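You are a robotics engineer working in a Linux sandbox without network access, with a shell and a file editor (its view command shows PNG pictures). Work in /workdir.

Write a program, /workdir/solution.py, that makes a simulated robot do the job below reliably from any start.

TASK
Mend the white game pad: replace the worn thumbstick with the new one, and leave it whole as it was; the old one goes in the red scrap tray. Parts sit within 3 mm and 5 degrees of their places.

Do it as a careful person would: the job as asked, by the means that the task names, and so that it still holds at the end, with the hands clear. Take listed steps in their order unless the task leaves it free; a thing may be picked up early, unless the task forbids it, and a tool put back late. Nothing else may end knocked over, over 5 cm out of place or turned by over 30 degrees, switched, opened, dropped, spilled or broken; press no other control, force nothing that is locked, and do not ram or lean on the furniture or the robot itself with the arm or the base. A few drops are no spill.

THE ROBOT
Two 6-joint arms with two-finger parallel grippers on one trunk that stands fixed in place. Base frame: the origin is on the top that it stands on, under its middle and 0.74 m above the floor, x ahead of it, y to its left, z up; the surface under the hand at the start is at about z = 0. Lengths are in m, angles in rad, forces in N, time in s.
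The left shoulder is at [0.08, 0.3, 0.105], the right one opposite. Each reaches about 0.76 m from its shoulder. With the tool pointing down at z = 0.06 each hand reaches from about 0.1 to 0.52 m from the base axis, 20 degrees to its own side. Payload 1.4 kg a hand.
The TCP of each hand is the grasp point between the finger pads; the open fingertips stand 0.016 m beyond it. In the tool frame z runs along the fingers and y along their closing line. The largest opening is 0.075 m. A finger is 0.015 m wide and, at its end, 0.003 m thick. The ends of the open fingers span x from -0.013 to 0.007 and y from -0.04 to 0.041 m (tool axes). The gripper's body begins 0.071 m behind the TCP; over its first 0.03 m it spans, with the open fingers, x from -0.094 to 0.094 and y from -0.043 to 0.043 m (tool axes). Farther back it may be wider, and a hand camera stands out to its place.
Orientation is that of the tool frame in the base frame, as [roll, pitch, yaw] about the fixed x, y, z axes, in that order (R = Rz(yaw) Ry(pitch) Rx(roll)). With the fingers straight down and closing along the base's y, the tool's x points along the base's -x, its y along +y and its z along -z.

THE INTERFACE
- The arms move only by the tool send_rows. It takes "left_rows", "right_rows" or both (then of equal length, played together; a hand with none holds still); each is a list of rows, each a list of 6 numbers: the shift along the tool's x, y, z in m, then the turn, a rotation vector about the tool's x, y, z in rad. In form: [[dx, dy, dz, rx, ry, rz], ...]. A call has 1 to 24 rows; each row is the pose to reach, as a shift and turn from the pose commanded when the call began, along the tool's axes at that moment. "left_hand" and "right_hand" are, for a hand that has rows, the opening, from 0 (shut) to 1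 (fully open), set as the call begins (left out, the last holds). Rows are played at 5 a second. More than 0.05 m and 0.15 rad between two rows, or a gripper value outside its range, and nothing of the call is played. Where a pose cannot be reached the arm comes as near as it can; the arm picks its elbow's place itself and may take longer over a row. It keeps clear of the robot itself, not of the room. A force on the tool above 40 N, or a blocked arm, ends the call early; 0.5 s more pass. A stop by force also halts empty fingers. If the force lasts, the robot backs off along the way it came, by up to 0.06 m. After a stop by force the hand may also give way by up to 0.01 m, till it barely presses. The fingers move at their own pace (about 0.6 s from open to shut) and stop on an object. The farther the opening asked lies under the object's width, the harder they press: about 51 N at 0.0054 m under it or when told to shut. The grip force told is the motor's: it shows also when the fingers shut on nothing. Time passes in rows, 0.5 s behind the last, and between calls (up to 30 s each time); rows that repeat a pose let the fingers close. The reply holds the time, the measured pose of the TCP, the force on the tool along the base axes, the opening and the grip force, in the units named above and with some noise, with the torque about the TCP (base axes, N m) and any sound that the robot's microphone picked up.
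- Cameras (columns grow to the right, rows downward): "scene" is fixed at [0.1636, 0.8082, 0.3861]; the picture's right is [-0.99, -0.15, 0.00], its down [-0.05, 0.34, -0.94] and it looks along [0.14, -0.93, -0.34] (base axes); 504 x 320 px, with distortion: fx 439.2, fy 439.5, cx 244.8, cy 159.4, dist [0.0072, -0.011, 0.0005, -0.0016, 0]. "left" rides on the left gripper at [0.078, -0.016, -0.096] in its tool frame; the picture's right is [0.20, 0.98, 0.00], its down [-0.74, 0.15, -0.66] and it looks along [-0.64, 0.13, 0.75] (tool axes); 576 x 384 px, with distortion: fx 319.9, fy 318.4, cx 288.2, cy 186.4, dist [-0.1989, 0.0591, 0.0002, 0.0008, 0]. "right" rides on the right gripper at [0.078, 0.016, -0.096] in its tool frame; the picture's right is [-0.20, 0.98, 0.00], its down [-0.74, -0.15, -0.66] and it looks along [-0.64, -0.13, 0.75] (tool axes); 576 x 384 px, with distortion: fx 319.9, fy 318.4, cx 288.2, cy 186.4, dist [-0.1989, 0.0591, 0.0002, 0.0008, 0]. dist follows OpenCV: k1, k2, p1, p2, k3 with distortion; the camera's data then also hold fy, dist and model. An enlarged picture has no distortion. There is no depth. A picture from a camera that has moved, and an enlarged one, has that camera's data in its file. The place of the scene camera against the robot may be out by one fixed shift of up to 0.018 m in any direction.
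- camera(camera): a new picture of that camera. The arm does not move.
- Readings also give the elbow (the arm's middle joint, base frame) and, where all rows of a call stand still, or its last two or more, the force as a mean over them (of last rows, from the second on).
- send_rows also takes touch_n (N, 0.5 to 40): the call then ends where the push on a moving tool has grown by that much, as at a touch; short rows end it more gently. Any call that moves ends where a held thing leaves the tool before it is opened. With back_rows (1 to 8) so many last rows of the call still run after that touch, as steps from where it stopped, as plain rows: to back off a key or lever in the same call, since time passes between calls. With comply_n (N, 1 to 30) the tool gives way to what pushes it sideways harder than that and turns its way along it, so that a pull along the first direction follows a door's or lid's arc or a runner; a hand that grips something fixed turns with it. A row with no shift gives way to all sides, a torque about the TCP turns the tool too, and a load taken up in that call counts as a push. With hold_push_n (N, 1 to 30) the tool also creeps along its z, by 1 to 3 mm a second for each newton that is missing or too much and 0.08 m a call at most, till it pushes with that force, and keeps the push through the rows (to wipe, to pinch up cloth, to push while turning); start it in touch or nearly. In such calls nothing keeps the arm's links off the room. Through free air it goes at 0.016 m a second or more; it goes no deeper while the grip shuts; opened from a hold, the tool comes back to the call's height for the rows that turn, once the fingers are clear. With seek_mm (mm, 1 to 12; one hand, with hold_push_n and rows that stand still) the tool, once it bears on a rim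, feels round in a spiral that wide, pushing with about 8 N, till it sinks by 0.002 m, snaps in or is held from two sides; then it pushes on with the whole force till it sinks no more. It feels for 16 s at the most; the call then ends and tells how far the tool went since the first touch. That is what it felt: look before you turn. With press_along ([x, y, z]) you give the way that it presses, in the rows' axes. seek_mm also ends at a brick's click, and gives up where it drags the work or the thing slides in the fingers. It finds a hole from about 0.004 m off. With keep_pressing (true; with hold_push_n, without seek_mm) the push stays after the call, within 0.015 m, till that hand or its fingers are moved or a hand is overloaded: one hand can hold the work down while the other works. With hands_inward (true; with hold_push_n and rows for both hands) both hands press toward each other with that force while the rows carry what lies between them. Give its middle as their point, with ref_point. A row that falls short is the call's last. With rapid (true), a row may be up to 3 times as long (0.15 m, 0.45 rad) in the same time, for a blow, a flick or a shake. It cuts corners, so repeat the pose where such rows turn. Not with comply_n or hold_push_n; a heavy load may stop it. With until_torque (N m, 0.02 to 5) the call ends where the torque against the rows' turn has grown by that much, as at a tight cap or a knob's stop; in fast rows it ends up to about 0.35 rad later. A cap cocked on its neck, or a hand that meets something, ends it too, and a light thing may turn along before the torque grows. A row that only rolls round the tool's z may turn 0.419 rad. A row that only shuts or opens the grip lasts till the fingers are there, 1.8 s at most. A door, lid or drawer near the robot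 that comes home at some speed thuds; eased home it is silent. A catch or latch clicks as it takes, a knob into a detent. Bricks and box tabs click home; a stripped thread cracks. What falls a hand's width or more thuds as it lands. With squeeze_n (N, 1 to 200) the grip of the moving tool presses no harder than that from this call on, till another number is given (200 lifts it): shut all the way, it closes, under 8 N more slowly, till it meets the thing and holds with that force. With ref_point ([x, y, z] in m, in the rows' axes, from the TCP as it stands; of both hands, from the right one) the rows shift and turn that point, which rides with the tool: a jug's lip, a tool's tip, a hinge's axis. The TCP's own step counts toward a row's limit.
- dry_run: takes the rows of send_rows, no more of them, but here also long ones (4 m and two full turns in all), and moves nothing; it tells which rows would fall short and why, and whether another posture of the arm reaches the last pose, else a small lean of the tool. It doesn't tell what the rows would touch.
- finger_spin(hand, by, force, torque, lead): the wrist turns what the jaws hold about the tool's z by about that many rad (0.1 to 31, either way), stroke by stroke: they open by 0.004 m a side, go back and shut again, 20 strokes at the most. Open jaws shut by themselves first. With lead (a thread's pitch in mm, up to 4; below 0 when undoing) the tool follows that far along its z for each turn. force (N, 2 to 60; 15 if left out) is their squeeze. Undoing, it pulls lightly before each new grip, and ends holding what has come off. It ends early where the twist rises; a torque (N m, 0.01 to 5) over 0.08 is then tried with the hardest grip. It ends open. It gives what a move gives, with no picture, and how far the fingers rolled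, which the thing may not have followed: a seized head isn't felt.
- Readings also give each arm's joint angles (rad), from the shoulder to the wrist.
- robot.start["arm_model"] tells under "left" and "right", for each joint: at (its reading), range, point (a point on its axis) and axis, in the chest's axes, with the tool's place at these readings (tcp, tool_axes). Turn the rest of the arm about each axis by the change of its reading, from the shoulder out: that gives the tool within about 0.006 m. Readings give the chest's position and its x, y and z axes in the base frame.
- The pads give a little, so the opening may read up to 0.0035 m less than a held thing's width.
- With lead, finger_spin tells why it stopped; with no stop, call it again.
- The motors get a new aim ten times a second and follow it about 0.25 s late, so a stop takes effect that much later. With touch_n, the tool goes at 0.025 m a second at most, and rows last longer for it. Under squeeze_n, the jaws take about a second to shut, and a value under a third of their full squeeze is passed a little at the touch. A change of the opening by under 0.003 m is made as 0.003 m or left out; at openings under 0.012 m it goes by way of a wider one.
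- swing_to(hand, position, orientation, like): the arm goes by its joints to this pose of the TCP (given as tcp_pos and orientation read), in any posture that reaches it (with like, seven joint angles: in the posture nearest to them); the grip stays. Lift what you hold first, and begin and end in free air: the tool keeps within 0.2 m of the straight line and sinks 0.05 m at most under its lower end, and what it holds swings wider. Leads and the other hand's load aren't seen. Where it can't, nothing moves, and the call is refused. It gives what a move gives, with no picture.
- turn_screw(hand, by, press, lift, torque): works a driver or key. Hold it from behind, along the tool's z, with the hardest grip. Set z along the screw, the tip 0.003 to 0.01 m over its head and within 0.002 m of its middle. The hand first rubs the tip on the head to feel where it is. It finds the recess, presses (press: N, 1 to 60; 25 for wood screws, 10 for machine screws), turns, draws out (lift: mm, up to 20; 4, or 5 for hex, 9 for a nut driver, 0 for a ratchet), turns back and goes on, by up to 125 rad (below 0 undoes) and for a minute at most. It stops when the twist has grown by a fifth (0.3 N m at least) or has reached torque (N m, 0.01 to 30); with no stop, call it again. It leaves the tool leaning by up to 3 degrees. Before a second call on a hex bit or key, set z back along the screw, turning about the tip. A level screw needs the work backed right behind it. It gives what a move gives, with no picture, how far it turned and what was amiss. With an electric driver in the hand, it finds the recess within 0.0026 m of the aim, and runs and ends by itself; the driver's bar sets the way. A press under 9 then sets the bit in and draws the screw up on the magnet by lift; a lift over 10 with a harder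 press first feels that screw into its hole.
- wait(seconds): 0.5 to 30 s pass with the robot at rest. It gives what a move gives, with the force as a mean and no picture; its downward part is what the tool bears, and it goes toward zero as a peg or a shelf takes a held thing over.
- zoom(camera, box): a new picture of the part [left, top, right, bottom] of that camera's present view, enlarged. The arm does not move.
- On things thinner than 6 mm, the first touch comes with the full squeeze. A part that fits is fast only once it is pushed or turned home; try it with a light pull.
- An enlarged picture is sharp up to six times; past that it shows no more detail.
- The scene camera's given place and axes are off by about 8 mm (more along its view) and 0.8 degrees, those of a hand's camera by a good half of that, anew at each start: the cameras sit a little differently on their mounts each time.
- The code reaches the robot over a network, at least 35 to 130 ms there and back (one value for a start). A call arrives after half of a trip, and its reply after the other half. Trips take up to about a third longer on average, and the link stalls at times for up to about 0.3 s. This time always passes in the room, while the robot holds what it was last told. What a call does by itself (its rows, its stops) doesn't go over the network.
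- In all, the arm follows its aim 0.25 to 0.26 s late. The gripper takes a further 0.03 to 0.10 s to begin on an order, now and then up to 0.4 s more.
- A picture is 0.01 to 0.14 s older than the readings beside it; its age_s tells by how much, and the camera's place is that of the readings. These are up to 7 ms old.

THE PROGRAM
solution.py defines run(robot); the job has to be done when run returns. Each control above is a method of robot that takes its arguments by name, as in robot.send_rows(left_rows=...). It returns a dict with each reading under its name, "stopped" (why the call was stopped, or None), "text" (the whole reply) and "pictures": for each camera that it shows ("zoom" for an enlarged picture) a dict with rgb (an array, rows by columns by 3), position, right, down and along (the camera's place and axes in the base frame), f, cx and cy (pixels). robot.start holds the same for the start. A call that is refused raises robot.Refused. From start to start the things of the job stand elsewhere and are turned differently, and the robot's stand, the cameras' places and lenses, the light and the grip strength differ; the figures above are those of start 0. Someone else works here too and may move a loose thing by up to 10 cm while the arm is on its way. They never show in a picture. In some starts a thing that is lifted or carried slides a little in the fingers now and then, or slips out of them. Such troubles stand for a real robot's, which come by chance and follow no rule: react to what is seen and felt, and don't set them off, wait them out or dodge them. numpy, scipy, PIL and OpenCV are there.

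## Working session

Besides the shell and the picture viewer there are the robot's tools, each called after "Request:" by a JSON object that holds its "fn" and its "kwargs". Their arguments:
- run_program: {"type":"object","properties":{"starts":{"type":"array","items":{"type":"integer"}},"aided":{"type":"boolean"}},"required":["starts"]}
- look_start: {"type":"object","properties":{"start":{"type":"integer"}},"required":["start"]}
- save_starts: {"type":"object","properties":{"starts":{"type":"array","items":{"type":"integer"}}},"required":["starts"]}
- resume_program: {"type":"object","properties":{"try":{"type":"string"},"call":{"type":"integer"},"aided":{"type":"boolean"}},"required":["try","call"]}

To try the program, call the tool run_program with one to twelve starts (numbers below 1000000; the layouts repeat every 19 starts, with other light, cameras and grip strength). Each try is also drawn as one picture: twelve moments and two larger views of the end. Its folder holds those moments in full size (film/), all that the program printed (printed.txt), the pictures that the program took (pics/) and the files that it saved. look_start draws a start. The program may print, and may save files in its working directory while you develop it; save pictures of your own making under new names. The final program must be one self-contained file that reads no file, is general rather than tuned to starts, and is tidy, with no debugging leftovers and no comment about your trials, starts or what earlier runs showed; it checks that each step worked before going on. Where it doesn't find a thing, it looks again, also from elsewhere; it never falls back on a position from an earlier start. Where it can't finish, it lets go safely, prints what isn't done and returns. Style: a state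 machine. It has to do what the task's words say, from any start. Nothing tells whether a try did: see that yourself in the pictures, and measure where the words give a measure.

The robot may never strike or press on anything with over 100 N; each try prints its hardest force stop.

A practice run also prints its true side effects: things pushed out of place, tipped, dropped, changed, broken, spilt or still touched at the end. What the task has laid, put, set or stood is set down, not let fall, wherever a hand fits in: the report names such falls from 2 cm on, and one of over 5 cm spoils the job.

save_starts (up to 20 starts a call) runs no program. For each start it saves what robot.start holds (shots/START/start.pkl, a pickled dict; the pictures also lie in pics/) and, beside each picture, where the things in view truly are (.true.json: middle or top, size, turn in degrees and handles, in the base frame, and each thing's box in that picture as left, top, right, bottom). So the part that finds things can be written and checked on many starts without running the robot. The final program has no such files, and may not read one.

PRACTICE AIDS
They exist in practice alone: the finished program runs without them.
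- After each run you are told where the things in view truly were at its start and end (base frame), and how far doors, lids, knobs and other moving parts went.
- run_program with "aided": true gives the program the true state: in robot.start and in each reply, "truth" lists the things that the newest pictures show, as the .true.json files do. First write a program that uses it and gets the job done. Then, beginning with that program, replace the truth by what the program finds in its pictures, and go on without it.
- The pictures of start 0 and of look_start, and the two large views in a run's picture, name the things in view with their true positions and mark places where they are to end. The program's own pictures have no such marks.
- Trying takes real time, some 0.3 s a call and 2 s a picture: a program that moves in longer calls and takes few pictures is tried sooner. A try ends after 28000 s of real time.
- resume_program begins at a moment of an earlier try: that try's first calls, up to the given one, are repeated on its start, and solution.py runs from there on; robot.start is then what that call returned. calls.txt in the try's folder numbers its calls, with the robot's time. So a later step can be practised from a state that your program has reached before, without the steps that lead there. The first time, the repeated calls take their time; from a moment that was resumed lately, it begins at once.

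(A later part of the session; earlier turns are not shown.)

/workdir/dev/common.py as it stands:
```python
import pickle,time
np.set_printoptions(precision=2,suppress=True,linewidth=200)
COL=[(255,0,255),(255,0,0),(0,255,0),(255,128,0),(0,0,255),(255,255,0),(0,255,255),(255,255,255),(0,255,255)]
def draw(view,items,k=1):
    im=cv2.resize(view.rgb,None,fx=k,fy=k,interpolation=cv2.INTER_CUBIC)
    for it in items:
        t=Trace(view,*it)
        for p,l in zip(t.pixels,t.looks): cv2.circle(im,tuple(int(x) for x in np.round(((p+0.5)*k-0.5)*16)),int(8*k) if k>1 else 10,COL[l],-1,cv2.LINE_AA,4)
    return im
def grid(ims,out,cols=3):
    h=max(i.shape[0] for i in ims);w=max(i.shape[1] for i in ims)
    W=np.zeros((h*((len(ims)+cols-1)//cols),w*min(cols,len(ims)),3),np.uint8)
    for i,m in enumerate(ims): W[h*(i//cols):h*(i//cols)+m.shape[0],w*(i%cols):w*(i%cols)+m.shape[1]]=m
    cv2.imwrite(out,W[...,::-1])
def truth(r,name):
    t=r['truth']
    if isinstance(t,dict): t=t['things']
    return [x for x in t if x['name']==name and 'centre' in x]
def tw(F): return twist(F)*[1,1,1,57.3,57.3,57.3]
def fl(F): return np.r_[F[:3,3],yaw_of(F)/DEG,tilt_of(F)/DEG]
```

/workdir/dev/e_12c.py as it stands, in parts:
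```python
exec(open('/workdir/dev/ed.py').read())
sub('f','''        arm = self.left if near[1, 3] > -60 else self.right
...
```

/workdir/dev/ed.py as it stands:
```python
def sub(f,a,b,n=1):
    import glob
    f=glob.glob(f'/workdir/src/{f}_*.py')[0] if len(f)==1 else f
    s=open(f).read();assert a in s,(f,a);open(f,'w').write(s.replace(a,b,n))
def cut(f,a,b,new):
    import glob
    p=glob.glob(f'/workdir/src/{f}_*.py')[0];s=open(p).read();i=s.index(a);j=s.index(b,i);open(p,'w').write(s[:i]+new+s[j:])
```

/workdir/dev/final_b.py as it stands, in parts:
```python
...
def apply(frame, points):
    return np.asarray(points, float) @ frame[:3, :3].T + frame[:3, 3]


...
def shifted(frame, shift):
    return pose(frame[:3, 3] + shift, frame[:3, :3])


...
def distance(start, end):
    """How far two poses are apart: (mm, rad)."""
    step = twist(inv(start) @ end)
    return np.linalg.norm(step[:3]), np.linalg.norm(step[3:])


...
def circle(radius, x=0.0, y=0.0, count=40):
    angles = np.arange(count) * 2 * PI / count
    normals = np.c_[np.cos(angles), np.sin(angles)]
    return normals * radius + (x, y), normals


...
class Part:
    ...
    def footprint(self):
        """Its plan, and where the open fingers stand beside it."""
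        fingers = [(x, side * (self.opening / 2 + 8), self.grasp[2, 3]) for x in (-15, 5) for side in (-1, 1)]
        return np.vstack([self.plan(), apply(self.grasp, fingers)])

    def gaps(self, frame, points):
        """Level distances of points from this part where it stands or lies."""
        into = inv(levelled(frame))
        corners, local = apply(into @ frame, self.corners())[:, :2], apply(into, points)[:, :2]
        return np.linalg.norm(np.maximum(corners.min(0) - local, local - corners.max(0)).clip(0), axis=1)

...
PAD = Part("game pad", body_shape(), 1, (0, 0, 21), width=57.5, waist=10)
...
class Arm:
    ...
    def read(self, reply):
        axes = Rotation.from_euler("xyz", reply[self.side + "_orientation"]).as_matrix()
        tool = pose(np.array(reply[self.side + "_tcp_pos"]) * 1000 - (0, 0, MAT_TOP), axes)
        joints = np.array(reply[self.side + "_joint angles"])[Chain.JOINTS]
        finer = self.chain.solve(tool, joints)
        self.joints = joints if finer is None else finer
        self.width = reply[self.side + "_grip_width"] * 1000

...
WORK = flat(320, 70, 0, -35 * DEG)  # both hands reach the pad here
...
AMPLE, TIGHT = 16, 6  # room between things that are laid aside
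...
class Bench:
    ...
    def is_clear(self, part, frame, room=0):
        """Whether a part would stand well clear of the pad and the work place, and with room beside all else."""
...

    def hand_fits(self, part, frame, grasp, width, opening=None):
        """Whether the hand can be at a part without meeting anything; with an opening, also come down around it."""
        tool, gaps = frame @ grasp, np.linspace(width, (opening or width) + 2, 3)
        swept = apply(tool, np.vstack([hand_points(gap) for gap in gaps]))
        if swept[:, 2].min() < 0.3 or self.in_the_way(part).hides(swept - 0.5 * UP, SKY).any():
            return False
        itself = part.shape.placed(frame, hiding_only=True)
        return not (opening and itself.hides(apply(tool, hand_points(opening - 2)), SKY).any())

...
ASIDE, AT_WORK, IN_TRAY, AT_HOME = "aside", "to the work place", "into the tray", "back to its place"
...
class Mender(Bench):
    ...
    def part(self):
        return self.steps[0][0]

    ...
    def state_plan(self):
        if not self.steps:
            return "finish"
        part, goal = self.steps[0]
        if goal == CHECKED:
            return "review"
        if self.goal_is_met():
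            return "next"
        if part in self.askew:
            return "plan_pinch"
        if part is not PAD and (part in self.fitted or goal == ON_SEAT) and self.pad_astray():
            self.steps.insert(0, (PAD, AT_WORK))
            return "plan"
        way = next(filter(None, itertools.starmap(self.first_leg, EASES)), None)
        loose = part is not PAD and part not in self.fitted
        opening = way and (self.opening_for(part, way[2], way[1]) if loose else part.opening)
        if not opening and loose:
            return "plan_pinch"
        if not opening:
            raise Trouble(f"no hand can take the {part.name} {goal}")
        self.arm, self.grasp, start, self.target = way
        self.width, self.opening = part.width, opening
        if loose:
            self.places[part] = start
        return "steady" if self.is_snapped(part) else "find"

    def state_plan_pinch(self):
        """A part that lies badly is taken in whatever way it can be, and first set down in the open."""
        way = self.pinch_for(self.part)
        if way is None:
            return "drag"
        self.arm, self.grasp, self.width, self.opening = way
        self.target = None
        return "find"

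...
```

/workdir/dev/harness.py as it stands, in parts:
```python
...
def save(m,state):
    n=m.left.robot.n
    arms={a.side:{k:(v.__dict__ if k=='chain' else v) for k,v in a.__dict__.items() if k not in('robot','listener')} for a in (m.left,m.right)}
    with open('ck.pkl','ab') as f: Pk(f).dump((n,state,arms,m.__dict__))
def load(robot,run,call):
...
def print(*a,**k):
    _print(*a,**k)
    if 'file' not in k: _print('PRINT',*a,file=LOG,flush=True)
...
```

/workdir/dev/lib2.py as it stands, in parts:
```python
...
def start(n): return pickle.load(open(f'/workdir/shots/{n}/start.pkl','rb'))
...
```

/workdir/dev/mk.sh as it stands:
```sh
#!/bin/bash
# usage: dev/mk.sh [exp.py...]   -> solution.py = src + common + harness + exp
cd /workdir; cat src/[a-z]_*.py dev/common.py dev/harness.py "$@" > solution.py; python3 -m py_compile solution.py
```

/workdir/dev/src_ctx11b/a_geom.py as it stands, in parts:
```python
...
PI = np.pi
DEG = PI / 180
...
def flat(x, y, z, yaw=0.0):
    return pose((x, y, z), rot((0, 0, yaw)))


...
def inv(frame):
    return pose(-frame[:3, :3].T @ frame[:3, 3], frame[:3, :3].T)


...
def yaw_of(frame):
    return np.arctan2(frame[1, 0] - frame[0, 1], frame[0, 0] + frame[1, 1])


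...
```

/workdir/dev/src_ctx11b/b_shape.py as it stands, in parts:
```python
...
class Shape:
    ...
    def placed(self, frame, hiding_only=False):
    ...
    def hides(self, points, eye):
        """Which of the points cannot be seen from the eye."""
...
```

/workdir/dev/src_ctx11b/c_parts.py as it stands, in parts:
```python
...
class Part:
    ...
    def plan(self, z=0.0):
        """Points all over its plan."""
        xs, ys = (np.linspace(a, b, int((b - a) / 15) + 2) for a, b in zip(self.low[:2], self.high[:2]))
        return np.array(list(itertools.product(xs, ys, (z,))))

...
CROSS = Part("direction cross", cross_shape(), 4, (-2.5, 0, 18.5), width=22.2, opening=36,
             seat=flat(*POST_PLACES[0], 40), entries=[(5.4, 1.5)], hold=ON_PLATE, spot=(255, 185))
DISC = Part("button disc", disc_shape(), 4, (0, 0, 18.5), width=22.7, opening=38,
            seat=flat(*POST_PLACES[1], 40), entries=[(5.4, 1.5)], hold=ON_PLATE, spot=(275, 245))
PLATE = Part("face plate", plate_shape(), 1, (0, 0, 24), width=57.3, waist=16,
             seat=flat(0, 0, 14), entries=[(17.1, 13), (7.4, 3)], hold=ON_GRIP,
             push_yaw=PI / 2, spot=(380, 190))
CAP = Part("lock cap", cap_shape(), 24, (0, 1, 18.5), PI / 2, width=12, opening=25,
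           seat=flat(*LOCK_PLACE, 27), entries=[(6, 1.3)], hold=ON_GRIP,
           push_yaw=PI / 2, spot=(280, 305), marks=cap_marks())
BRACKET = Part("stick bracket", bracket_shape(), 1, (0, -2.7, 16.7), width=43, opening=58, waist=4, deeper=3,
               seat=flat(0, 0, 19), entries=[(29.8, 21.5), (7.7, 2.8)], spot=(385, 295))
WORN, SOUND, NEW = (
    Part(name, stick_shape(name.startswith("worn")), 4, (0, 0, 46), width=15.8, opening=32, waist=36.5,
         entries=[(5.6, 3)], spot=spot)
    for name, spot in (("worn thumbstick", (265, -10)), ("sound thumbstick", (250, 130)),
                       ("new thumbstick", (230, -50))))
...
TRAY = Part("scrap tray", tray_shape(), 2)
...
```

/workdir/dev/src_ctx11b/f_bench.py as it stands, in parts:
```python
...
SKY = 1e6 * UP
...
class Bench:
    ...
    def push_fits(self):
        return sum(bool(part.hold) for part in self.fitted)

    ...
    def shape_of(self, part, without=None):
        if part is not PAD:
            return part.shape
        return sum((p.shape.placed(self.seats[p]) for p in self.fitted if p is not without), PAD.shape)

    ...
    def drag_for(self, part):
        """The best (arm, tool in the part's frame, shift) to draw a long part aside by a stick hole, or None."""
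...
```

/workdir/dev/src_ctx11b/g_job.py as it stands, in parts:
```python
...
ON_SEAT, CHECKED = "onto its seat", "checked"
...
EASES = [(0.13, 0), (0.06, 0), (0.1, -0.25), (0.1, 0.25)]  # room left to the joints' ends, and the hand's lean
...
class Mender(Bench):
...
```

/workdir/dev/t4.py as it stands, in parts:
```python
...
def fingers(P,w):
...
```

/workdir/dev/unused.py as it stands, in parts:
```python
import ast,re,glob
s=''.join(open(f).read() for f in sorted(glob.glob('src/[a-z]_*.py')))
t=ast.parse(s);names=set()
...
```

View /workdir/dev/m.png

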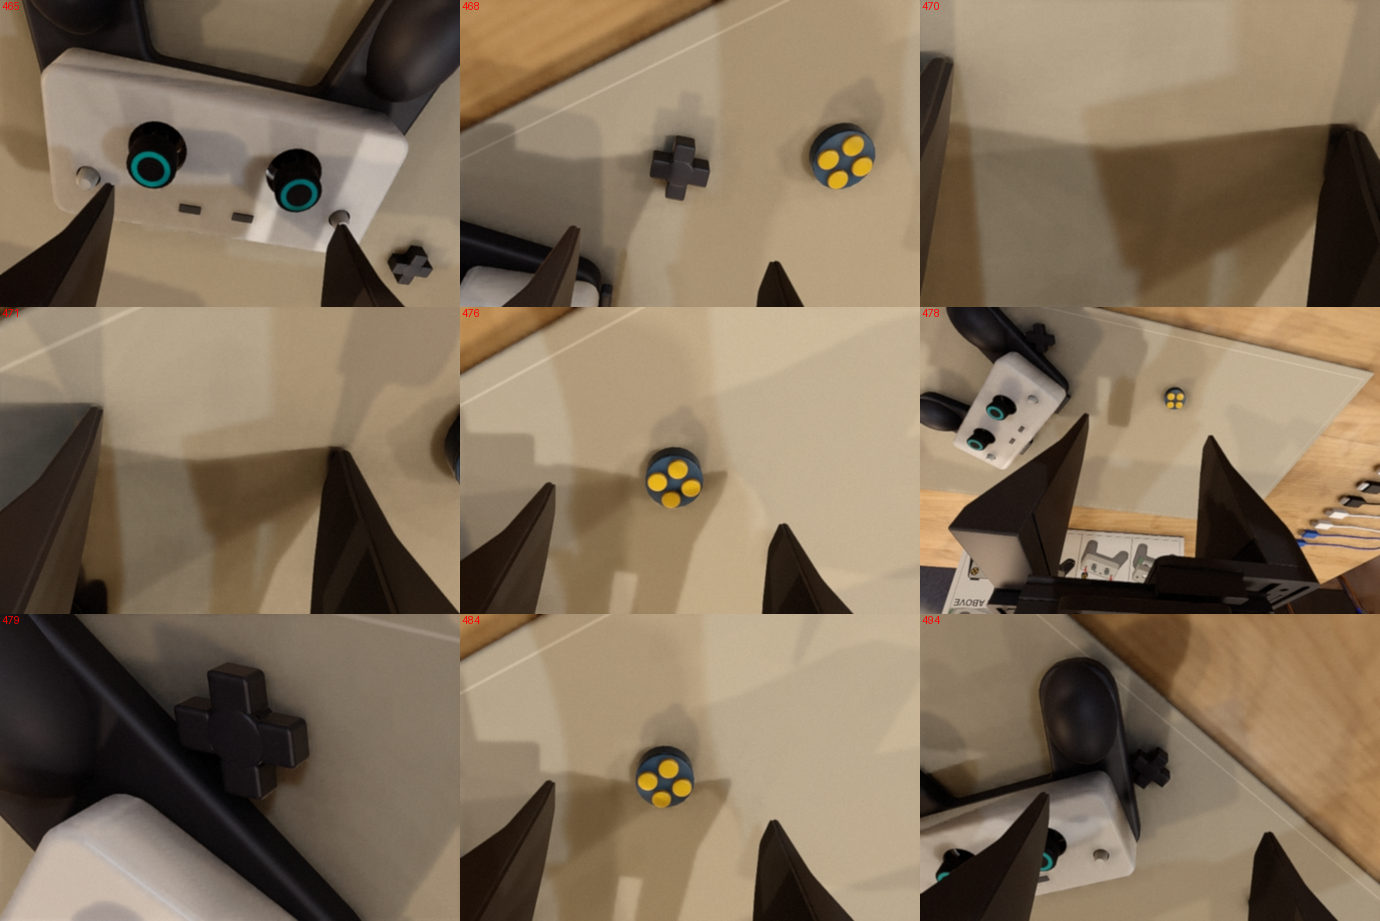

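View /workdir/dev/m2.png

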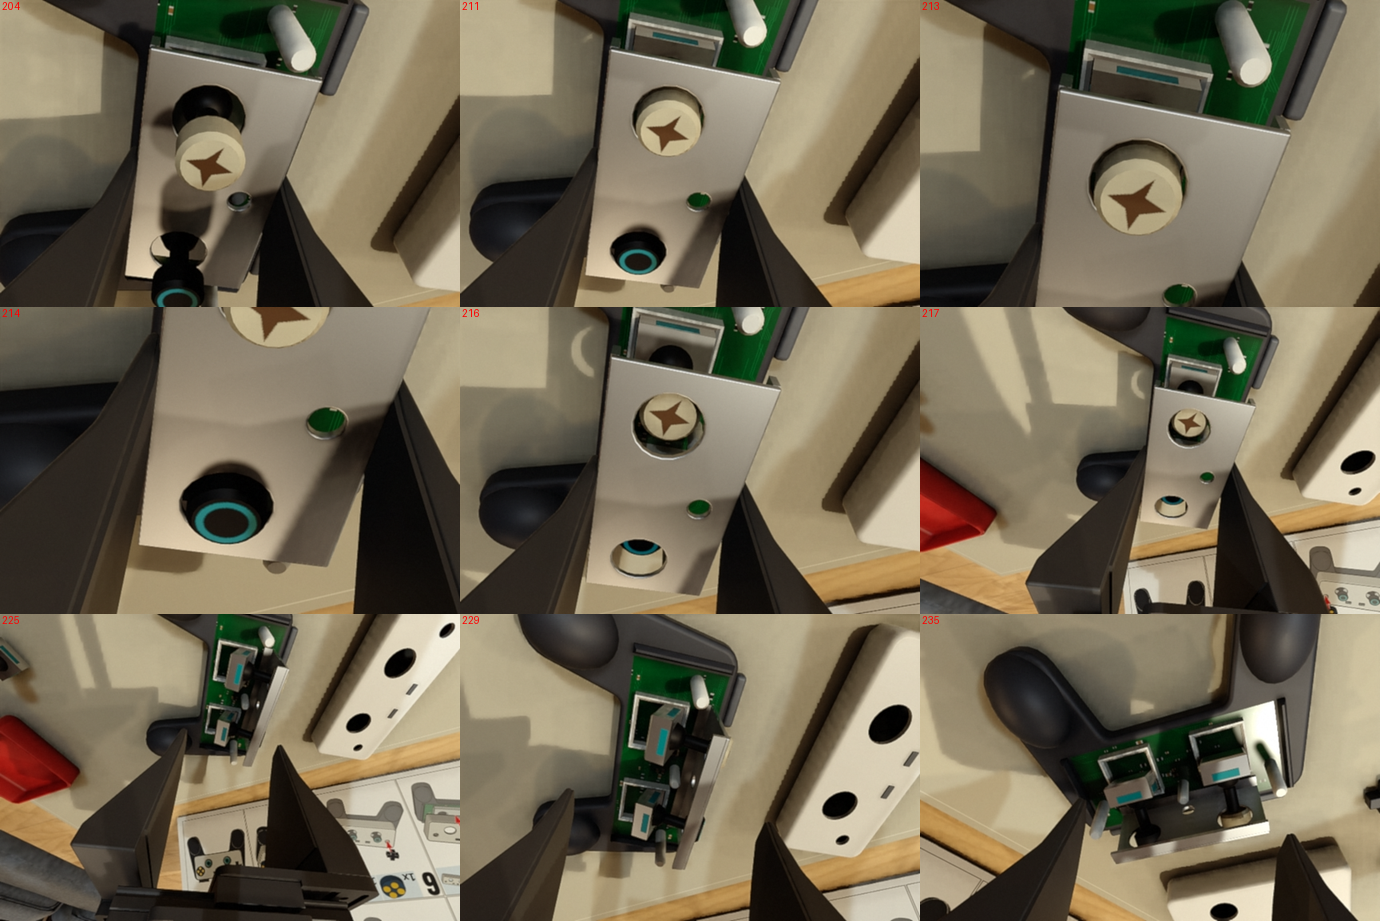

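```bash
cd /workdir; cat > solution.py <<'EOF'
from PIL import Image
def run(robot):
    print(robot.start["text"])
    for i in range(2):
        r = robot.camera(camera="left")
        Image.fromarray(r["pictures"]["left"]["rgb"]).save(f"after{i}.png")
        r = robot.zoom(camera="scene", box=[150, 100, 350, 230])
        Image.fromarray(r["pictures"]["zoom"]["rgb"]).save(f"scene{i}.png")
        print(robot.wait(seconds=2)["text"])
EOF
```

```text
(no output)
```

Request:
{"fn": "resume_program", "kwargs": {"try": "095_start139", "call": 218}}

```text
start 139: the program ran to its end; ended at 368 s after 6 calls; force stops 0; side effects: none; picture: runs/096_start139/film.png
truly, at the start (base frame, m): game pad body middle [0.256, 0.154, 0.029], turned -94.0 degrees; thumbstick middle [0.225, -0.095, 0.027], turned -90.0 degrees; thumbstick middle [0.27, 0.127, 0.041], turned -94.0 degrees; stick bracket middle [0.276, 0.152, 0.029], turned -94.0 degrees; face plate middle [0.279, 0.152, 0.033], turned -94.0 degrees; direction cross middle [0.291, 0.203, 0.051], turned -94.0 degrees; button disc middle [0.285, 0.101, 0.052], turned -94.0 degrees; worn thumbstick middle [0.274, 0.179, 0.041], turned -94.0 degrees; red scrap tray top [0.305, -0.19, 0.01], turned -90.0 degrees; red scrap tray middle [0.305, -0.19, 0.019], turned -90.0 degrees; game pad leaflet middle [0.592, 0.118, 0.133], turned -93.0 degrees; beige work mat middle [0.305, 0.065, 0.003], turned -90.0 degrees; white usb plug middle [0.386, 0.55, 0.006], turned -180.0 degrees; white usb plug middle [0.424, 0.55, 0.006], turned 180.0 degrees; blue usb plug middle [0.461, 0.55, 0.006], turned -180.0 degrees; blue usb plug middle [0.499, 0.55, 0.006], turned 180.0 degrees
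truly, at the end (base frame, m): game pad body middle [0.308, 0.056, 0.029], turned -33.0 degrees; thumbstick middle [0.225, -0.095, 0.027], turned -90.0 degrees; thumbstick middle [0.348, 0.069, 0.037], turned -32.0 degrees; stick bracket middle [0.331, 0.09, 0.042], turned -34.0 degrees; lock cap middle [0.277, 0.302, 0.011], turned -33.0 degrees; face plate middle [0.363, 0.19, 0.019], turned -33.0 degrees; direction cross middle [0.251, 0.188, 0.011], turned -33.0 degrees; button disc middle [0.273, 0.246, 0.011], turned -33.0 degrees; worn thumbstick middle [0.305, 0.098, 0.037], turned -33.0 degrees; red scrap tray top [0.305, -0.19, 0.01], turned -90.0 degrees; beige work mat middle [0.305, 0.065, 0.003], turned -90.0 degrees; red scrap tray middle [0.305, -0.19, 0.019], turned -90.0 degrees; game pad leaflet middle [0.592, 0.118, 0.133], turned -93.0 degrees
time: 361.2
left_tcp_pos: [0.3196, 0.07, 0.0809]
left_orientation: [3.124, 0.026, 2.517]
left_contact_force: [-1.5, 1.5, -1.0]
left_torque: [-0.05, 0.01, -0.02]
left_grip_width: 0.0095
left_gripper_force: 0.0
left_joint angles: [0.723, 0.443, 0.0, 1.454, 1.22, 1.59, 0.098]
left_elbow: [0.1601, 0.212, 0.3439]
right_tcp_pos: [0.3353, -0.3221, 0.1328]
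right_orientation: [-3.14, 0.086, -3.112]
right_contact_force: [0.0, 0.5, 0.4]
right_torque: [0.02, 0.03, 0.0]
right_grip_width: 0.0
right_gripper_force: 45.5
right_joint angles: [-0.068, 0.103, 0.0, 1.674, 1.279, 1.564, -0.098]
right_elbow: [0.1071, -0.303, 0.3679]
left joints allow a turn about the tool's z of: [2.269, -1.92]
chest position: [-0.0001, -0.0003, 0.105]
chest axes: [[1.0, 0.0, 0.0], [0.0, 1.0, 0.0], [0.0, 0.0, 1.0]]
stopped in row 6 (left hand): the held thing left the tool; the commanded pose is now the measured one
time: 364.4
left_tcp_pos: [0.3198, 0.0701, 0.081]
left_orientation: [3.124, 0.028, 2.517]
left_contact_force: [-0.6, 0.0, -0.7]
left_mean force: [0.06, 0.19, 0.11]
left_torque: [-0.03, -0.01, -0.03]
left_grip_width: 0.0
left_gripper_force: 45.3
left_joint angles: [0.721, 0.443, 0.0, 1.454, 1.22, 1.59, 0.098]
left_elbow: [0.1601, 0.212, 0.3439]
right_tcp_pos: [0.3353, -0.3221, 0.1328]
right_orientation: [-3.14, 0.086, -3.112]
right_contact_force: [-0.1, 0.3, -0.3]
right_mean force: [0.14, 0.16, -0.09]
right_torque: [0.03, -0.01, 0.02]
right_grip_width: 0.0
right_gripper_force: 44.9
right_joint angles: [-0.068, 0.103, 0.0, 1.674, 1.278, 1.564, -0.098]
right_elbow: [0.1071, -0.303, 0.3679]
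chest position: [-0.0001, -0.0003, 0.105]
chest axes: [[1.0, 0.0, 0.0], [0.0, 1.0, 0.0], [0.0, 0.0, 1.0]]
time: 367.5
left_tcp_pos: [0.3198, 0.0701, 0.081]
left_orientation: [3.124, 0.028, 2.517]
left_contact_force: [-0.2, 0.1, 0.0]
left_mean force: [-0.11, 0.18, 0.07]
left_torque: [0.05, 0.01, 0.0]
left_grip_width: 0.0
left_gripper_force: 44.8
left_joint angles: [0.721, 0.443, 0.0, 1.454, 1.22, 1.59, 0.098]
left_elbow: [0.1601, 0.212, 0.3439]
right_tcp_pos: [0.3353, -0.3221, 0.1328]
right_orientation: [-3.14, 0.086, -3.112]
right_contact_force: [-1.3, -0.4, -0.3]
right_mean force: [0.15, -0.01, 0.03]
right_torque: [-0.01, -0.04, 0.01]
right_grip_width: 0.0
right_gripper_force: 45.3
right_joint angles: [-0.068, 0.103, 0.0, 1.674, 1.278, 1.564, -0.098]
right_elbow: [0.1071, -0.303, 0.3679]
chest position: [-0.0001, -0.0003, 0.105]
chest axes: [[1.0, 0.0, 0.0], [0.0, 1.0, 0.0], [0.0, 0.0, 1.0]]
```

```bash
cd /workdir; cp dev/final_b.py solution.py; cat > dev/e_12d.py <<'EOF'
exec(open('/workdir/dev/ed.py').read())
sub('f','''    def hand_fits(self, part, frame, grasp, width, opening=None):''','''    def work_place_clear_of(self, part):
        """Another work place for the pad, if it hems in a part where it stands and can be picked up there."""
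        pad = self.places[PAD]
        if (PAD.gaps(pad, apply(self.places[part], part.footprint())).min() > TIGHT
                or not self.hand_fits(PAD, pad, PAD.grasp, PAD.width, PAD.opening)):
            return None
        places = [shifted(WORK, (*shift, 0)) for way in (15, 30, 45, 60) for shift in circle(way, count=16)[0]]
        clear = (place for room in (AMPLE, TIGHT) for place in places if self.is_clear(PAD, place, room))
        place = next(clear, self.work)
        return place if distance(place, self.work)[0] > 10 else None

    def hand_fits(self, part, frame, grasp, width, opening=None):''')
sub('g','''        if not opening and loose:
            return "plan_pinch"
''','''        if not opening and loose:
            return "make_room"
''')
sub('g','''    def state_plan_pinch(self):''','''    def state_make_room(self):
        """The pad gives way to a part that stands too near it for the fingers."""
        place = self.work_place_clear_of(self.part)
        if place is None:
            return "plan_pinch"
        self.work = place
        self.steps.insert(0, (PAD, AT_WORK))
        self.all_troubles += 1  # so as not to move it about for ever
        return "plan"

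    def state_plan_pinch(self):''')
EOF
python3 dev/e_12d.py; cat dev/x_moved.py | head -30; cat dev/t80.py | head -40
```

```text
def main(m,state):
    m.steps=m.steps[:1]
    Mender.state_finish=lambda s:None
    D=pose((-10,-80,0))
    m.places[PAD]=D@m.places[PAD];m.target=D@m.target;m.work=pose((0,-50,0))@m.work
    m.run(state)
import glob,re,json,pickle,numpy as np
exec(open('dev/final_a.py').read())
np.set_printoptions(precision=1,suppress=True,linewidth=200)
s=pickle.load(open('shots/0/start.pkl','rb'))
ch=Chain(s['arm_model']['left'],s['chest position'])
t=WORK@BRACKET.seat@pose((0,0,11))@BRACKET.grasp
q=ch.solve(t,ch.seed(t));J=ch.motion(q)[1]
print('J z',J[2],'runup',J@RUN_UP,'per joint',J[2]*RUN_UP)
print((J[:3]).round(0))
for n in (383,384,387,388,399,402,421,424,445):
    try: print(n,np.array(json.load(open(f'runs/080_start121/pics/{n}_zoom.json'))['position'])*1000)
    except Exception as e: print(n,e)
rows=[]
for f in sorted(glob.glob('runs/0[4-8]*_start*/log.txt')):
    L=open(f).read().split('\n')
    for i,l in enumerate(L):
        if re.match(r"\[\d+\] FIT \('stick bracket'",l):
            j=i+1
            while j<len(L) and not L[j].startswith('['): j+=1
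            seg=L[i+1:j];k=[a for a,x in enumerate(seg) if x.strip().startswith('dip')]
            if not k: continue
            m=[x for x in seg[k[0]:] if 'MEASURE' in x]
            if not m: continue
            v=np.array(m[0].split('[')[1].split(']')[0].split(),float)
            lands=[np.array(x.split('[')[1].split(']')[0].split(),float) for x in seg[k[0]:(k[1] if len(k)>1 else None)] if x.strip().startswith('land')]
            rows.append((f.split('/')[1],v,len(k),len(lands),np.array(lands) if lands else np.zeros((1,6)),L[j][:30] if j<len(L) else ''))
H=np.array([r[1] for r in rows]);print(len(rows),'height pct',np.percentile(H[:,2],[0,10,50,90,100]),'xy',H[:,:2].mean(0),H[:,:2].std(0))
print('dips',np.bincount([r[2] for r in rows]),'lands',np.bincount([r[3] for r in rows]))
A=np.vstack([r[4] for r in rows]);print(A.mean(0),A.std(0),np.percentile(A[:,2],[0,1,10,90,99,100]))
for r in rows:
    if r[2]!=2 or 'RELEASE' not in r[5]: print(r[0],r[1],r[2],r[3],r[5])
```

```bash
cd /workdir; cat > dev/t90.py <<'EOF'
import glob,pickle,sys,collections,time
exec(''.join(open(f).read() for f in sorted(glob.glob('src/[a-z]_*.py'))))
class R: start=pickle.load(open('shots/0/start.pkl','rb'))
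rng=np.random.default_rng(int(sys.argv[2]))
order=[NEW,BRACKET,CAP,PLATE,CROSS,DISC]
def collides(m,part,f):
    pts=apply(f,part.shape.edges[::3,:3]);pts=pts[pts[:,2]<13]
    pts=np.vstack([pts,apply(f,part.plan(5))*[1,1,1]]) if part.long else pts
    pts[:,2]=np.clip(pts[:,2],4.5,12)
    if any(t is not part and t is not PAD and (t.gaps(p,pts).min()==0 or part.gaps(f,[p[:3,3]])[0]==0) for t,p in m.places.items()): return True
    return m.shape_of(PAD).placed(m.places[PAD],hiding_only=True).hides(pts*[1,1,0]+[0,0,6],SKY).any()
for part in [globals()[n] for n in sys.argv[1].split(',')]:
    C=collections.Counter();t0=time.time()
    for k in range(int(sys.argv[3])):
        m=Mender(R);i=order.index(part)
        m.fitted=[SOUND]+order[:i];m.places={PAD:shifted(WORK,(-2,0,0)),TRAY:flat(355,-190,0,PI/2),WORN:flat(355,-190,4)}
        for p in order[i:]: m.places[p]=flat(p.spot[0]-3,p.spot[1],0,yaw_of(WORK))
        while True:
            a=rng.uniform(0,2*PI);r=rng.uniform(40,100)
            f=flat(m.places[part][0,3]+r*np.cos(a),m.places[part][1,3]+r*np.sin(a),0,rng.uniform(-PI,PI) if not part.long else yaw_of(WORK)+rng.uniform(-.7,.7))
            if f[0,3]>190 and not collides(m,part,f): break
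        m.places[part]=f;m.steps=[(p,ON_SEAT) for p in order[i:]];m.fast=m.push_fits()
        path=[];s='plan'
        try:
            while s not in('find','steady') or m.part is PAD:
                if s in('find','steady'):
                    m.places[PAD]=shifted(m.target,(-4,0,0));m.steps.pop(0);s='plan';path.append('padmoved');continue
                if s=='drag':
                    path.append('drag' if part.long and m.drag_for(part) else 'FAIL');break
                if s=='plan_pinch': path.append('pinch')
                s=getattr(m,'state_'+s)()
            if 'padmoved' in path:
                for p in order[i+1:]:
                    m.steps=[(p,ON_SEAT)]
                    if not next(filter(None, itertools.starmap(m.first_leg, EASES)), None) or not m.last_leg: path.append('NOREACH '+p.name)
        except Trouble as e: path.append('TROUBLE '+str(e))
        C[tuple(path)]+=1
        if path and (path[-1][0].isupper()): print('  ',part.name,path,f[:2,3].round(),'local',(inv(WORK)@f)[:2,3].round(),round(yaw_of(f)/DEG),flush=True)
    print(part.name,dict(C),'%.0fs'%(time.time()-t0),flush=True)
EOF
(timeout 500 python3 dev/t90.py CROSS,CAP,NEW 1 150 > /tmp/a.txt 2>&1 & timeout 500 python3 dev/t90.py DISC,BRACKET,PLATE 2 100 > /tmp/b.txt 2>&1; wait); cat /tmp/a.txt /tmp/b.txt
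```

```text
direction cross {(): 114, ('padmoved',): 27, ('pinch',): 9} 296s
lock cap {(): 135, ('pinch',): 15} 56s
new thumbstick {(): 150} 7s
button disc {(): 98, ('padmoved',): 2} 29s
stick bracket {(): 96, ('pinch',): 4} 11s
face plate {(): 99, ('pinch',): 1} 4s
```

```bash
cd /workdir; dev/mk.sh; python3 -c "import ast;ast.parse(open('solution.py').read())" && echo ok; grep -c RESUME= solution.py
```

```text
ok
0
```

Request:
{"fn": "run_program", "kwargs": {"starts": [138,131]}}

```text
start 138: the program ran to its end; ended at 797 s after 552 calls; force stops 0; side effects: none; picture: runs/097_start138/film.png
truly, at the start (base frame, m): game pad body middle [0.387, 0.072, 0.029], turned -92.0 degrees; thumbstick middle [0.275, -0.045, 0.027], turned -90.0 degrees; thumbstick middle [0.402, 0.046, 0.041], turned -92.0 degrees; stick bracket middle [0.407, 0.072, 0.029], turned -92.0 degrees; face plate middle [0.41, 0.072, 0.033], turned -92.0 degrees; direction cross middle [0.42, 0.122, 0.051], turned -92.0 degrees; button disc middle [0.417, 0.02, 0.052], turned -92.0 degrees; worn thumbstick middle [0.403, 0.098, 0.041], turned -92.0 degrees; red scrap tray top [0.355, -0.14, 0.01], turned -90.0 degrees; red scrap tray middle [0.355, -0.14, 0.019], turned -90.0 degrees; beige work mat middle [0.355, 0.115, 0.003], turned -90.0 degrees; game pad leaflet middle [0.683, 0.144, 0.133], turned -87.0 degrees; white usb plug middle [0.436, 0.6, 0.006], turned -180.0 degrees; white usb plug middle [0.474, 0.6, 0.006], turned 180.0 degrees; blue usb plug middle [0.511, 0.6, 0.006], turned -180.0 degrees; blue usb plug middle [0.549, 0.6, 0.006], turned 180.0 degrees
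truly, at the end (base frame, m): game pad body middle [0.385, 0.07, 0.029], turned -91.0 degrees; thumbstick middle [0.401, 0.096, 0.041], turned -91.0 degrees; thumbstick middle [0.4, 0.044, 0.041], turned -91.0 degrees; stick bracket middle [0.404, 0.07, 0.029], turned -91.0 degrees; face plate middle [0.407, 0.07, 0.033], turned -91.0 degrees; direction cross middle [0.417, 0.121, 0.051], turned -91.0 degrees; button disc middle [0.415, 0.019, 0.052], turned -91.0 degrees; worn thumbstick middle [0.354, -0.141, 0.031], turned 0.0 degrees; red scrap tray top [0.356, -0.14, 0.01], turned -90.0 degrees; red scrap tray middle [0.356, -0.14, 0.019], turned -90.0 degrees; beige work mat middle [0.356, 0.115, 0.003], turned -90.0 degrees; white usb plug middle [0.436, 0.6, 0.006], turned -180.0 degrees; white usb plug middle [0.474, 0.6, 0.006], turned 180.0 degrees; blue usb plug middle [0.511, 0.6, 0.006], turned -180.0 degrees; blue usb plug middle [0.549, 0.6, 0.006], turned 180.0 degrees; game pad leaflet middle [0.683, 0.144, 0.133], turned -87.0 degrees
Done: new thumbstick aside
Done: game pad to the work place
Done: direction cross aside
Done: button disc aside
Done: face plate aside
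Done: lock cap aside
Done: stick bracket aside
Done: sound thumbstick checked
Done: worn thumbstick into the tray
Done: new thumbstick onto its seat
Done: sound thumbstick checked
Done: stick bracket onto its seat
Done: sound thumbstick checked
Done: new thumbstick checked
Done: lock cap onto its seat
Done: face plate onto its seat
Done: direction cross onto its seat
Done: button disc onto its seat
Done: game pad back to its place
The game pad is mended.

start 131: the program ran to its end; ended at 820 s after 493 calls; force stops 0; side effects: none; picture: runs/097_start131/film.png
truly, at the start (base frame, m): game pad body middle [0.305, 0.192, 0.029], turned -119.0 degrees; thumbstick middle [0.306, 0.162, 0.041], turned -119.0 degrees; face plate middle [0.325, 0.181, 0.033], turned -119.0 degrees; direction cross middle [0.357, 0.221, 0.051], turned -119.0 degrees; button disc middle [0.308, 0.132, 0.052], turned -119.0 degrees; worn thumbstick middle [0.331, 0.207, 0.041], turned -119.0 degrees; red scrap tray middle [0.305, -0.19, 0.019], turned -90.0 degrees; beige work mat middle [0.305, 0.065, 0.003], turned -90.0 degrees; white usb plug middle [0.386, 0.55, 0.006], turned -180.0 degrees; white usb plug middle [0.424, 0.55, 0.006], turned 180.0 degrees; black video plug middle [0.349, 0.55, 0.006], turned 180.0 degrees; blue usb plug middle [0.461, 0.55, 0.006], turned -180.0 degrees; black video plug middle [0.311, 0.55, 0.006], turned -180.0 degrees; blue usb plug middle [0.499, 0.55, 0.006], turned 180.0 degrees; game pad leaflet middle [0.614, 0.022, 0.133], turned -100.0 degrees; white usb lead middle [0.405, 0.671, 0.003]
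truly, at the end (base frame, m): game pad body middle [0.308, 0.054, 0.029], turned -36.0 degrees; thumbstick middle [0.296, 0.082, 0.041], turned -36.0 degrees; thumbstick middle [0.338, 0.052, 0.041], turned -36.0 degrees; face plate middle [0.322, 0.073, 0.033], turned -36.0 degrees; direction cross middle [0.194, 0.266, 0.011], turned -35.0 degrees; button disc middle [0.27, 0.245, 0.011], turned -35.0 degrees; worn thumbstick middle [0.288, -0.19, 0.031], turned 1.0 degrees; red scrap tray top [0.305, -0.189, 0.01], turned -90.0 degrees; red scrap tray middle [0.305, -0.189, 0.019], turned -90.0 degrees; black video plug middle [0.349, 0.55, 0.006], turned 180.0 degrees; black video plug middle [0.311, 0.55, 0.006], turned -180.0 degrees; white usb plug middle [0.386, 0.55, 0.006], turned -180.0 degrees; white usb plug middle [0.424, 0.55, 0.006], turned 180.0 degrees; blue usb plug middle [0.461, 0.55, 0.006], turned -180.0 degrees; beige work mat middle [0.305, 0.066, 0.003], turned -90.0 degrees; blue usb plug middle [0.499, 0.55, 0.006], turned 180.0 degrees
Done: new thumbstick aside
Done: game pad to the work place
Done: direction cross aside
Done: button disc aside
Done: face plate aside
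Done: lock cap aside
Done: stick bracket aside
Done: sound thumbstick checked
Done: worn thumbstick into the tray
Done: new thumbstick onto its seat
Done: sound thumbstick checked
Done: stick bracket onto its seat
Done: sound thumbstick checked
Done: new thumbstick checked
Done: lock cap onto its seat
Done: face plate onto its seat
Trouble in state 'grasp': the direction cross is not where it was
Trouble in state 'find': the left arm was stopped: left hand out of reach, approached as far as the arm can: row 7 (row 7: the arm would meet the robot's body; short by 0.006 m and 0.052 rad)
Trouble in state 'find': the left arm was stopped: left hand out of reach, approached as far as the arm can: row 3 (row 3: the arm would meet the robot's body; short by 0.005 m and 0.0 rad)
Trouble in state 'find': the left arm was stopped: left hand out of reach, approached as far as the arm can: row 21 (row 21: the arm would meet the robot's body; short by 0.002 m and 0.052 rad)
Trouble in state 'find': the left arm was stopped: left hand out of reach, approached as far as the arm can: row 3 (row 3: the arm would meet the robot's body; short by 0.006 m and 0.0 rad)
Trouble in state 'find': the left arm was stopped: left hand out of reach, approached as far as the arm can: row 21 (row 21: the arm would meet the robot's body; short by 0.002 m and 0.052 rad)
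Not done: direction cross onto its seat
Not done: button disc onto its seat
Not done: game pad back to its place
```

```bash
cd /workdir; python3 dev/lg.py 097_start131 440 500 -v | cut -c1-210 | head -90; grep -n "cross" runs/097_start138/log.txt | tail -22 | cut -c1-150; grep -l "robot's body" runs/*/log.txt runs/*/printed.txt
```

```text
097_start131
#440 l pad 0.74 len 9 d [-1.3 0.2 -1.9 -0.1 0.3 0.8]
PORE #441 0.85 [199.5 265.7 -2.4 -36. 0.9] 0.81 [198. 266.5 1.2 -35.6 3.5] 0.74 [202.2 263.9 0.1 -36.9 52.1]
PORE #442 0.74 [202.1 264.8 0.5 -36.1 1.2]
ASKEW #442 0.74 [202.1 264.8 0.5 -36.1 1.2] d [2.8 0.8 2.9 0.4 -0.2 -0.1]
PORE #443 0.75 [202.3 264.7 0.7 -36. 1.3] 0.36 [199.7 266.5 3.8 -35.8 3.4]
ASKEW #443 0.75 [202.3 264.7 0.7 -36. 1.3] d [4.5 1.1 -0.8 -0.9 2. -0.4]
PORE #444 0.56 [208.4 262.1 -1.4 -36.6 57.] 0.54 [206.2 263. 2.3 -37.3 54.5]
PORE #444 0.56 [208.3 262.1 -1.4 -36.6 57.] 0.55 [205.2 262.7 3.2 -38.2 53.4]
ASKEW #444 0.56 [205.9 263.2 3.6 -36.6 57.] d [4.8 1.8 -0.5 7.4 -3.8 -3.2]
#445 l cross 0.73 len 100 d [0.3 0.1 0.7 0.3 -0.4 -0.1]
[445] PLAN ('direction cross', 'onto its seat') t=664 real=818
way left [202. 264. 0. -36. 0.] -> [287. 109. 40. -36. 0.] True
[445] FIND t=664
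call 446 send_rows ["left hand out of reach, approached as far as the arm can: row 3 (row 3: the arm would meet the robot's body; short by 0.005 m and 0.0 rad)"] None
PRINT Trouble in state 'find': the left arm was stopped: left hand out of reach, approached as far as the arm can: row 3 (row 3: the arm would meet the robot's body; short by 0.005 m and 0.0 rad)
[446] RECOVER t=708
grip (52,) w 51.9
[451] TAKE_STOCK t=714
#455 l disc 0.82 len 100 d [1.3 0.4 -0.5 -0. -0.2 0.1]
[455] LOCATE t=720
go left [-6.6 0.1 2.9]
#459 l cross 0.79 len 100 d [1.5 1.2 -1.5 0.2 0.2 7.9]
[459] PLAN ('direction cross', 'onto its seat') t=726 real=831
way left [196. 264. 0. -36. 0.] -> [287. 109. 40. -36. 0.] True
[459] FIND t=726
call 460 send_rows ["left hand out of reach, approached as far as the arm can: row 21 (row 21: the arm would meet the robot's body; short by 0.002 m and 0.052 rad)"] None
PRINT Trouble in state 'find': the left arm was stopped: left hand out of reach, approached as far as the arm can: row 21 (row 21: the arm would meet the robot's body; short by 0.002 m and 0.052 rad)
[460] RECOVER t=733
grip (52,) w 51.9
go left [-11.4 4.4 1.6]
[463] TAKE_STOCK t=738
go left [-6.5 3.5 2.3]
#467 l disc 0.85 len 100 d [1.4 -1. 1.6 -0.1 -0.3 -0.1]
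[467] LOCATE t=743
#469 l pad 0.73 len 11 d [-1. -0.5 -2. -0.1 0.4 -0.]
PORE #470 0.85 [199.9 265.4 -1.6 -36. 1.4] 0.82 [198.6 266. 1.6 -35.6 3.7] 0.78 [200.6 264.8 -3.8 -37.5 3.4]
PORE #471 0.73 [202.3 264.4 1.3 -35.9 1.] 0.36 [199.9 266. 4.3 -35.6 3.4]
ASKEW #471 0.73 [202.3 264.4 1.3 -35.9 1.] d [2.6 0.7 2.8 0.5 0.8 0.1]
PORE #472 0.75 [202.6 264.3 1.3 -36. 1.2] 0.16 [197.6 267.8 2.5 -34.9 5.7]
ASKEW #472 0.75 [202.6 264.3 1.3 -36. 1.2] d [4.2 0.9 -0.5 -0.8 2.5 -0.3]
PORE #473 0.75 [202.8 264.3 1.4 -36. 1.1] 0.31 [199.9 266.2 2.9 -36. 2.8]
ASKEW #473 0.75 [202.8 264.3 1.4 -36. 1.1] d [2.1 0.6 5.2 4.1 -0.1 1.5]
#474 l cross 0.71 len 100 d [-0.4 -0.1 1.2 0.2 -0.1 -0.2]
[474] PLAN ('direction cross', 'onto its seat') t=746 real=899
way left [203. 264. 0. -36. 0.] -> [288. 109. 40. -36. 0.] True
[474] FIND t=746
call 475 send_rows ["left hand out of reach, approached as far as the arm can: row 3 (row 3: the arm would meet the robot's body; short by 0.006 m and 0.0 rad)"] None
PRINT Trouble in state 'find': the left arm was stopped: left hand out of reach, approached as far as the arm can: row 3 (row 3: the arm would meet the robot's body; short by 0.006 m and 0.0 rad)
[475] RECOVER t=787
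grip (52,) w 51.9
[479] TAKE_STOCK t=792
#483 l disc 0.84 len 100 d [0.6 0.8 -0.7 -0.1 -0.1 0.2]
[483] LOCATE t=798
#486 l cross 0.81 len 100 d [1.5 1.2 -1.4 0. 0.1 7.9]
[486] PLAN ('direction cross', 'onto its seat') t=803 real=911
way left [198. 264. 0. -36. 0.] -> [288. 109. 40. -36. 0.] True
[486] FIND t=803
call 487 send_rows ["left hand out of reach, approached as far as the arm can: row 21 (row 21: the arm would meet the robot's body; short by 0.002 m and 0.052 rad)"] None
PRINT Trouble in state 'find': the left arm was stopped: left hand out of reach, approached as far as the arm can: row 21 (row 21: the arm would meet the robot's body; short by 0.002 m and 0.052 rad)
[487] GIVE_UP t=810
grip (52,) w 51.9
go left [-11. 3.3 2.4]
go left [-6.7 2.8 2.5]
PRINT Not done: direction cross onto its seat
PRINT Not done: button disc onto its seat
PRINT Not done: game pad back to its place
74:[82] NEXT ('direction cross', 'aside') t=143 real=166
75:PRINT Done: direction cross aside
531:[452] PLAN ('direction cross', 'onto its seat') t=658 real=774
533:[452] FIND ('direction cross', 'onto its seat') t=658 real=774
534:   #455 l cross 0.85 len 100 d [ 2.6  2.1 -2.8 -0.   0.2  0.6]
535:[455] GRASP ('direction cross', 'onto its seat') t=666 real=778
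537:   #457 l cross 0.62 len 100 d [-0.1 -0.4  0.3 -0.1  0.1  0.3]
539:[459] CARRY ('direction cross', 'onto its seat') t=673 real=783
540:   INHAND cross 0.61 [ 0.4 -0.1  1.3 -1.4 -0.2 -0.3]
543:[464] FIT ('direction cross', 'onto its seat') t=677 real=788
545:   INHAND cross 0.67 [ 0.2 -0.  -0.2 -0.6 -0.3 -0.1]
550:   INHAND cross 0.64 [ 0.1  0.  -0.1 -0.4 -0.3 -0.2]
553:[470] RELEASE ('direction cross', 'onto its seat') t=683 real=796
556:[474] INSPECT ('direction cross', 'onto its seat') t=689 real=802
558:   #476 l cross 0.75 len 100 d [ 0.   0.2  0.3 -0.4 -0.5  0.7]
559:   OFF direction cross [0.2 0.3 1. ]
560:[476] PRESS ('direction cross', 'onto its seat') t=689 real=803
573:[490] INSPECT ('direction cross', 'onto its seat') t=709 real=817
575:   #492 l cross 0.76 len 93 d [-0.1 -0.1 -0.3 -0.8  0.4  0.8]
576:   OFF direction cross [ 0.2 -0.3  1.2]
577:[492] NEXT ('direction cross', 'onto its seat') t=709 real=819
578:PRINT Done: direction cross onto its seat
runs/040_start32/log.txt
runs/097_start131/log.txt
runs/040_start32/printed.txt
runs/097_start131/printed.txt
```

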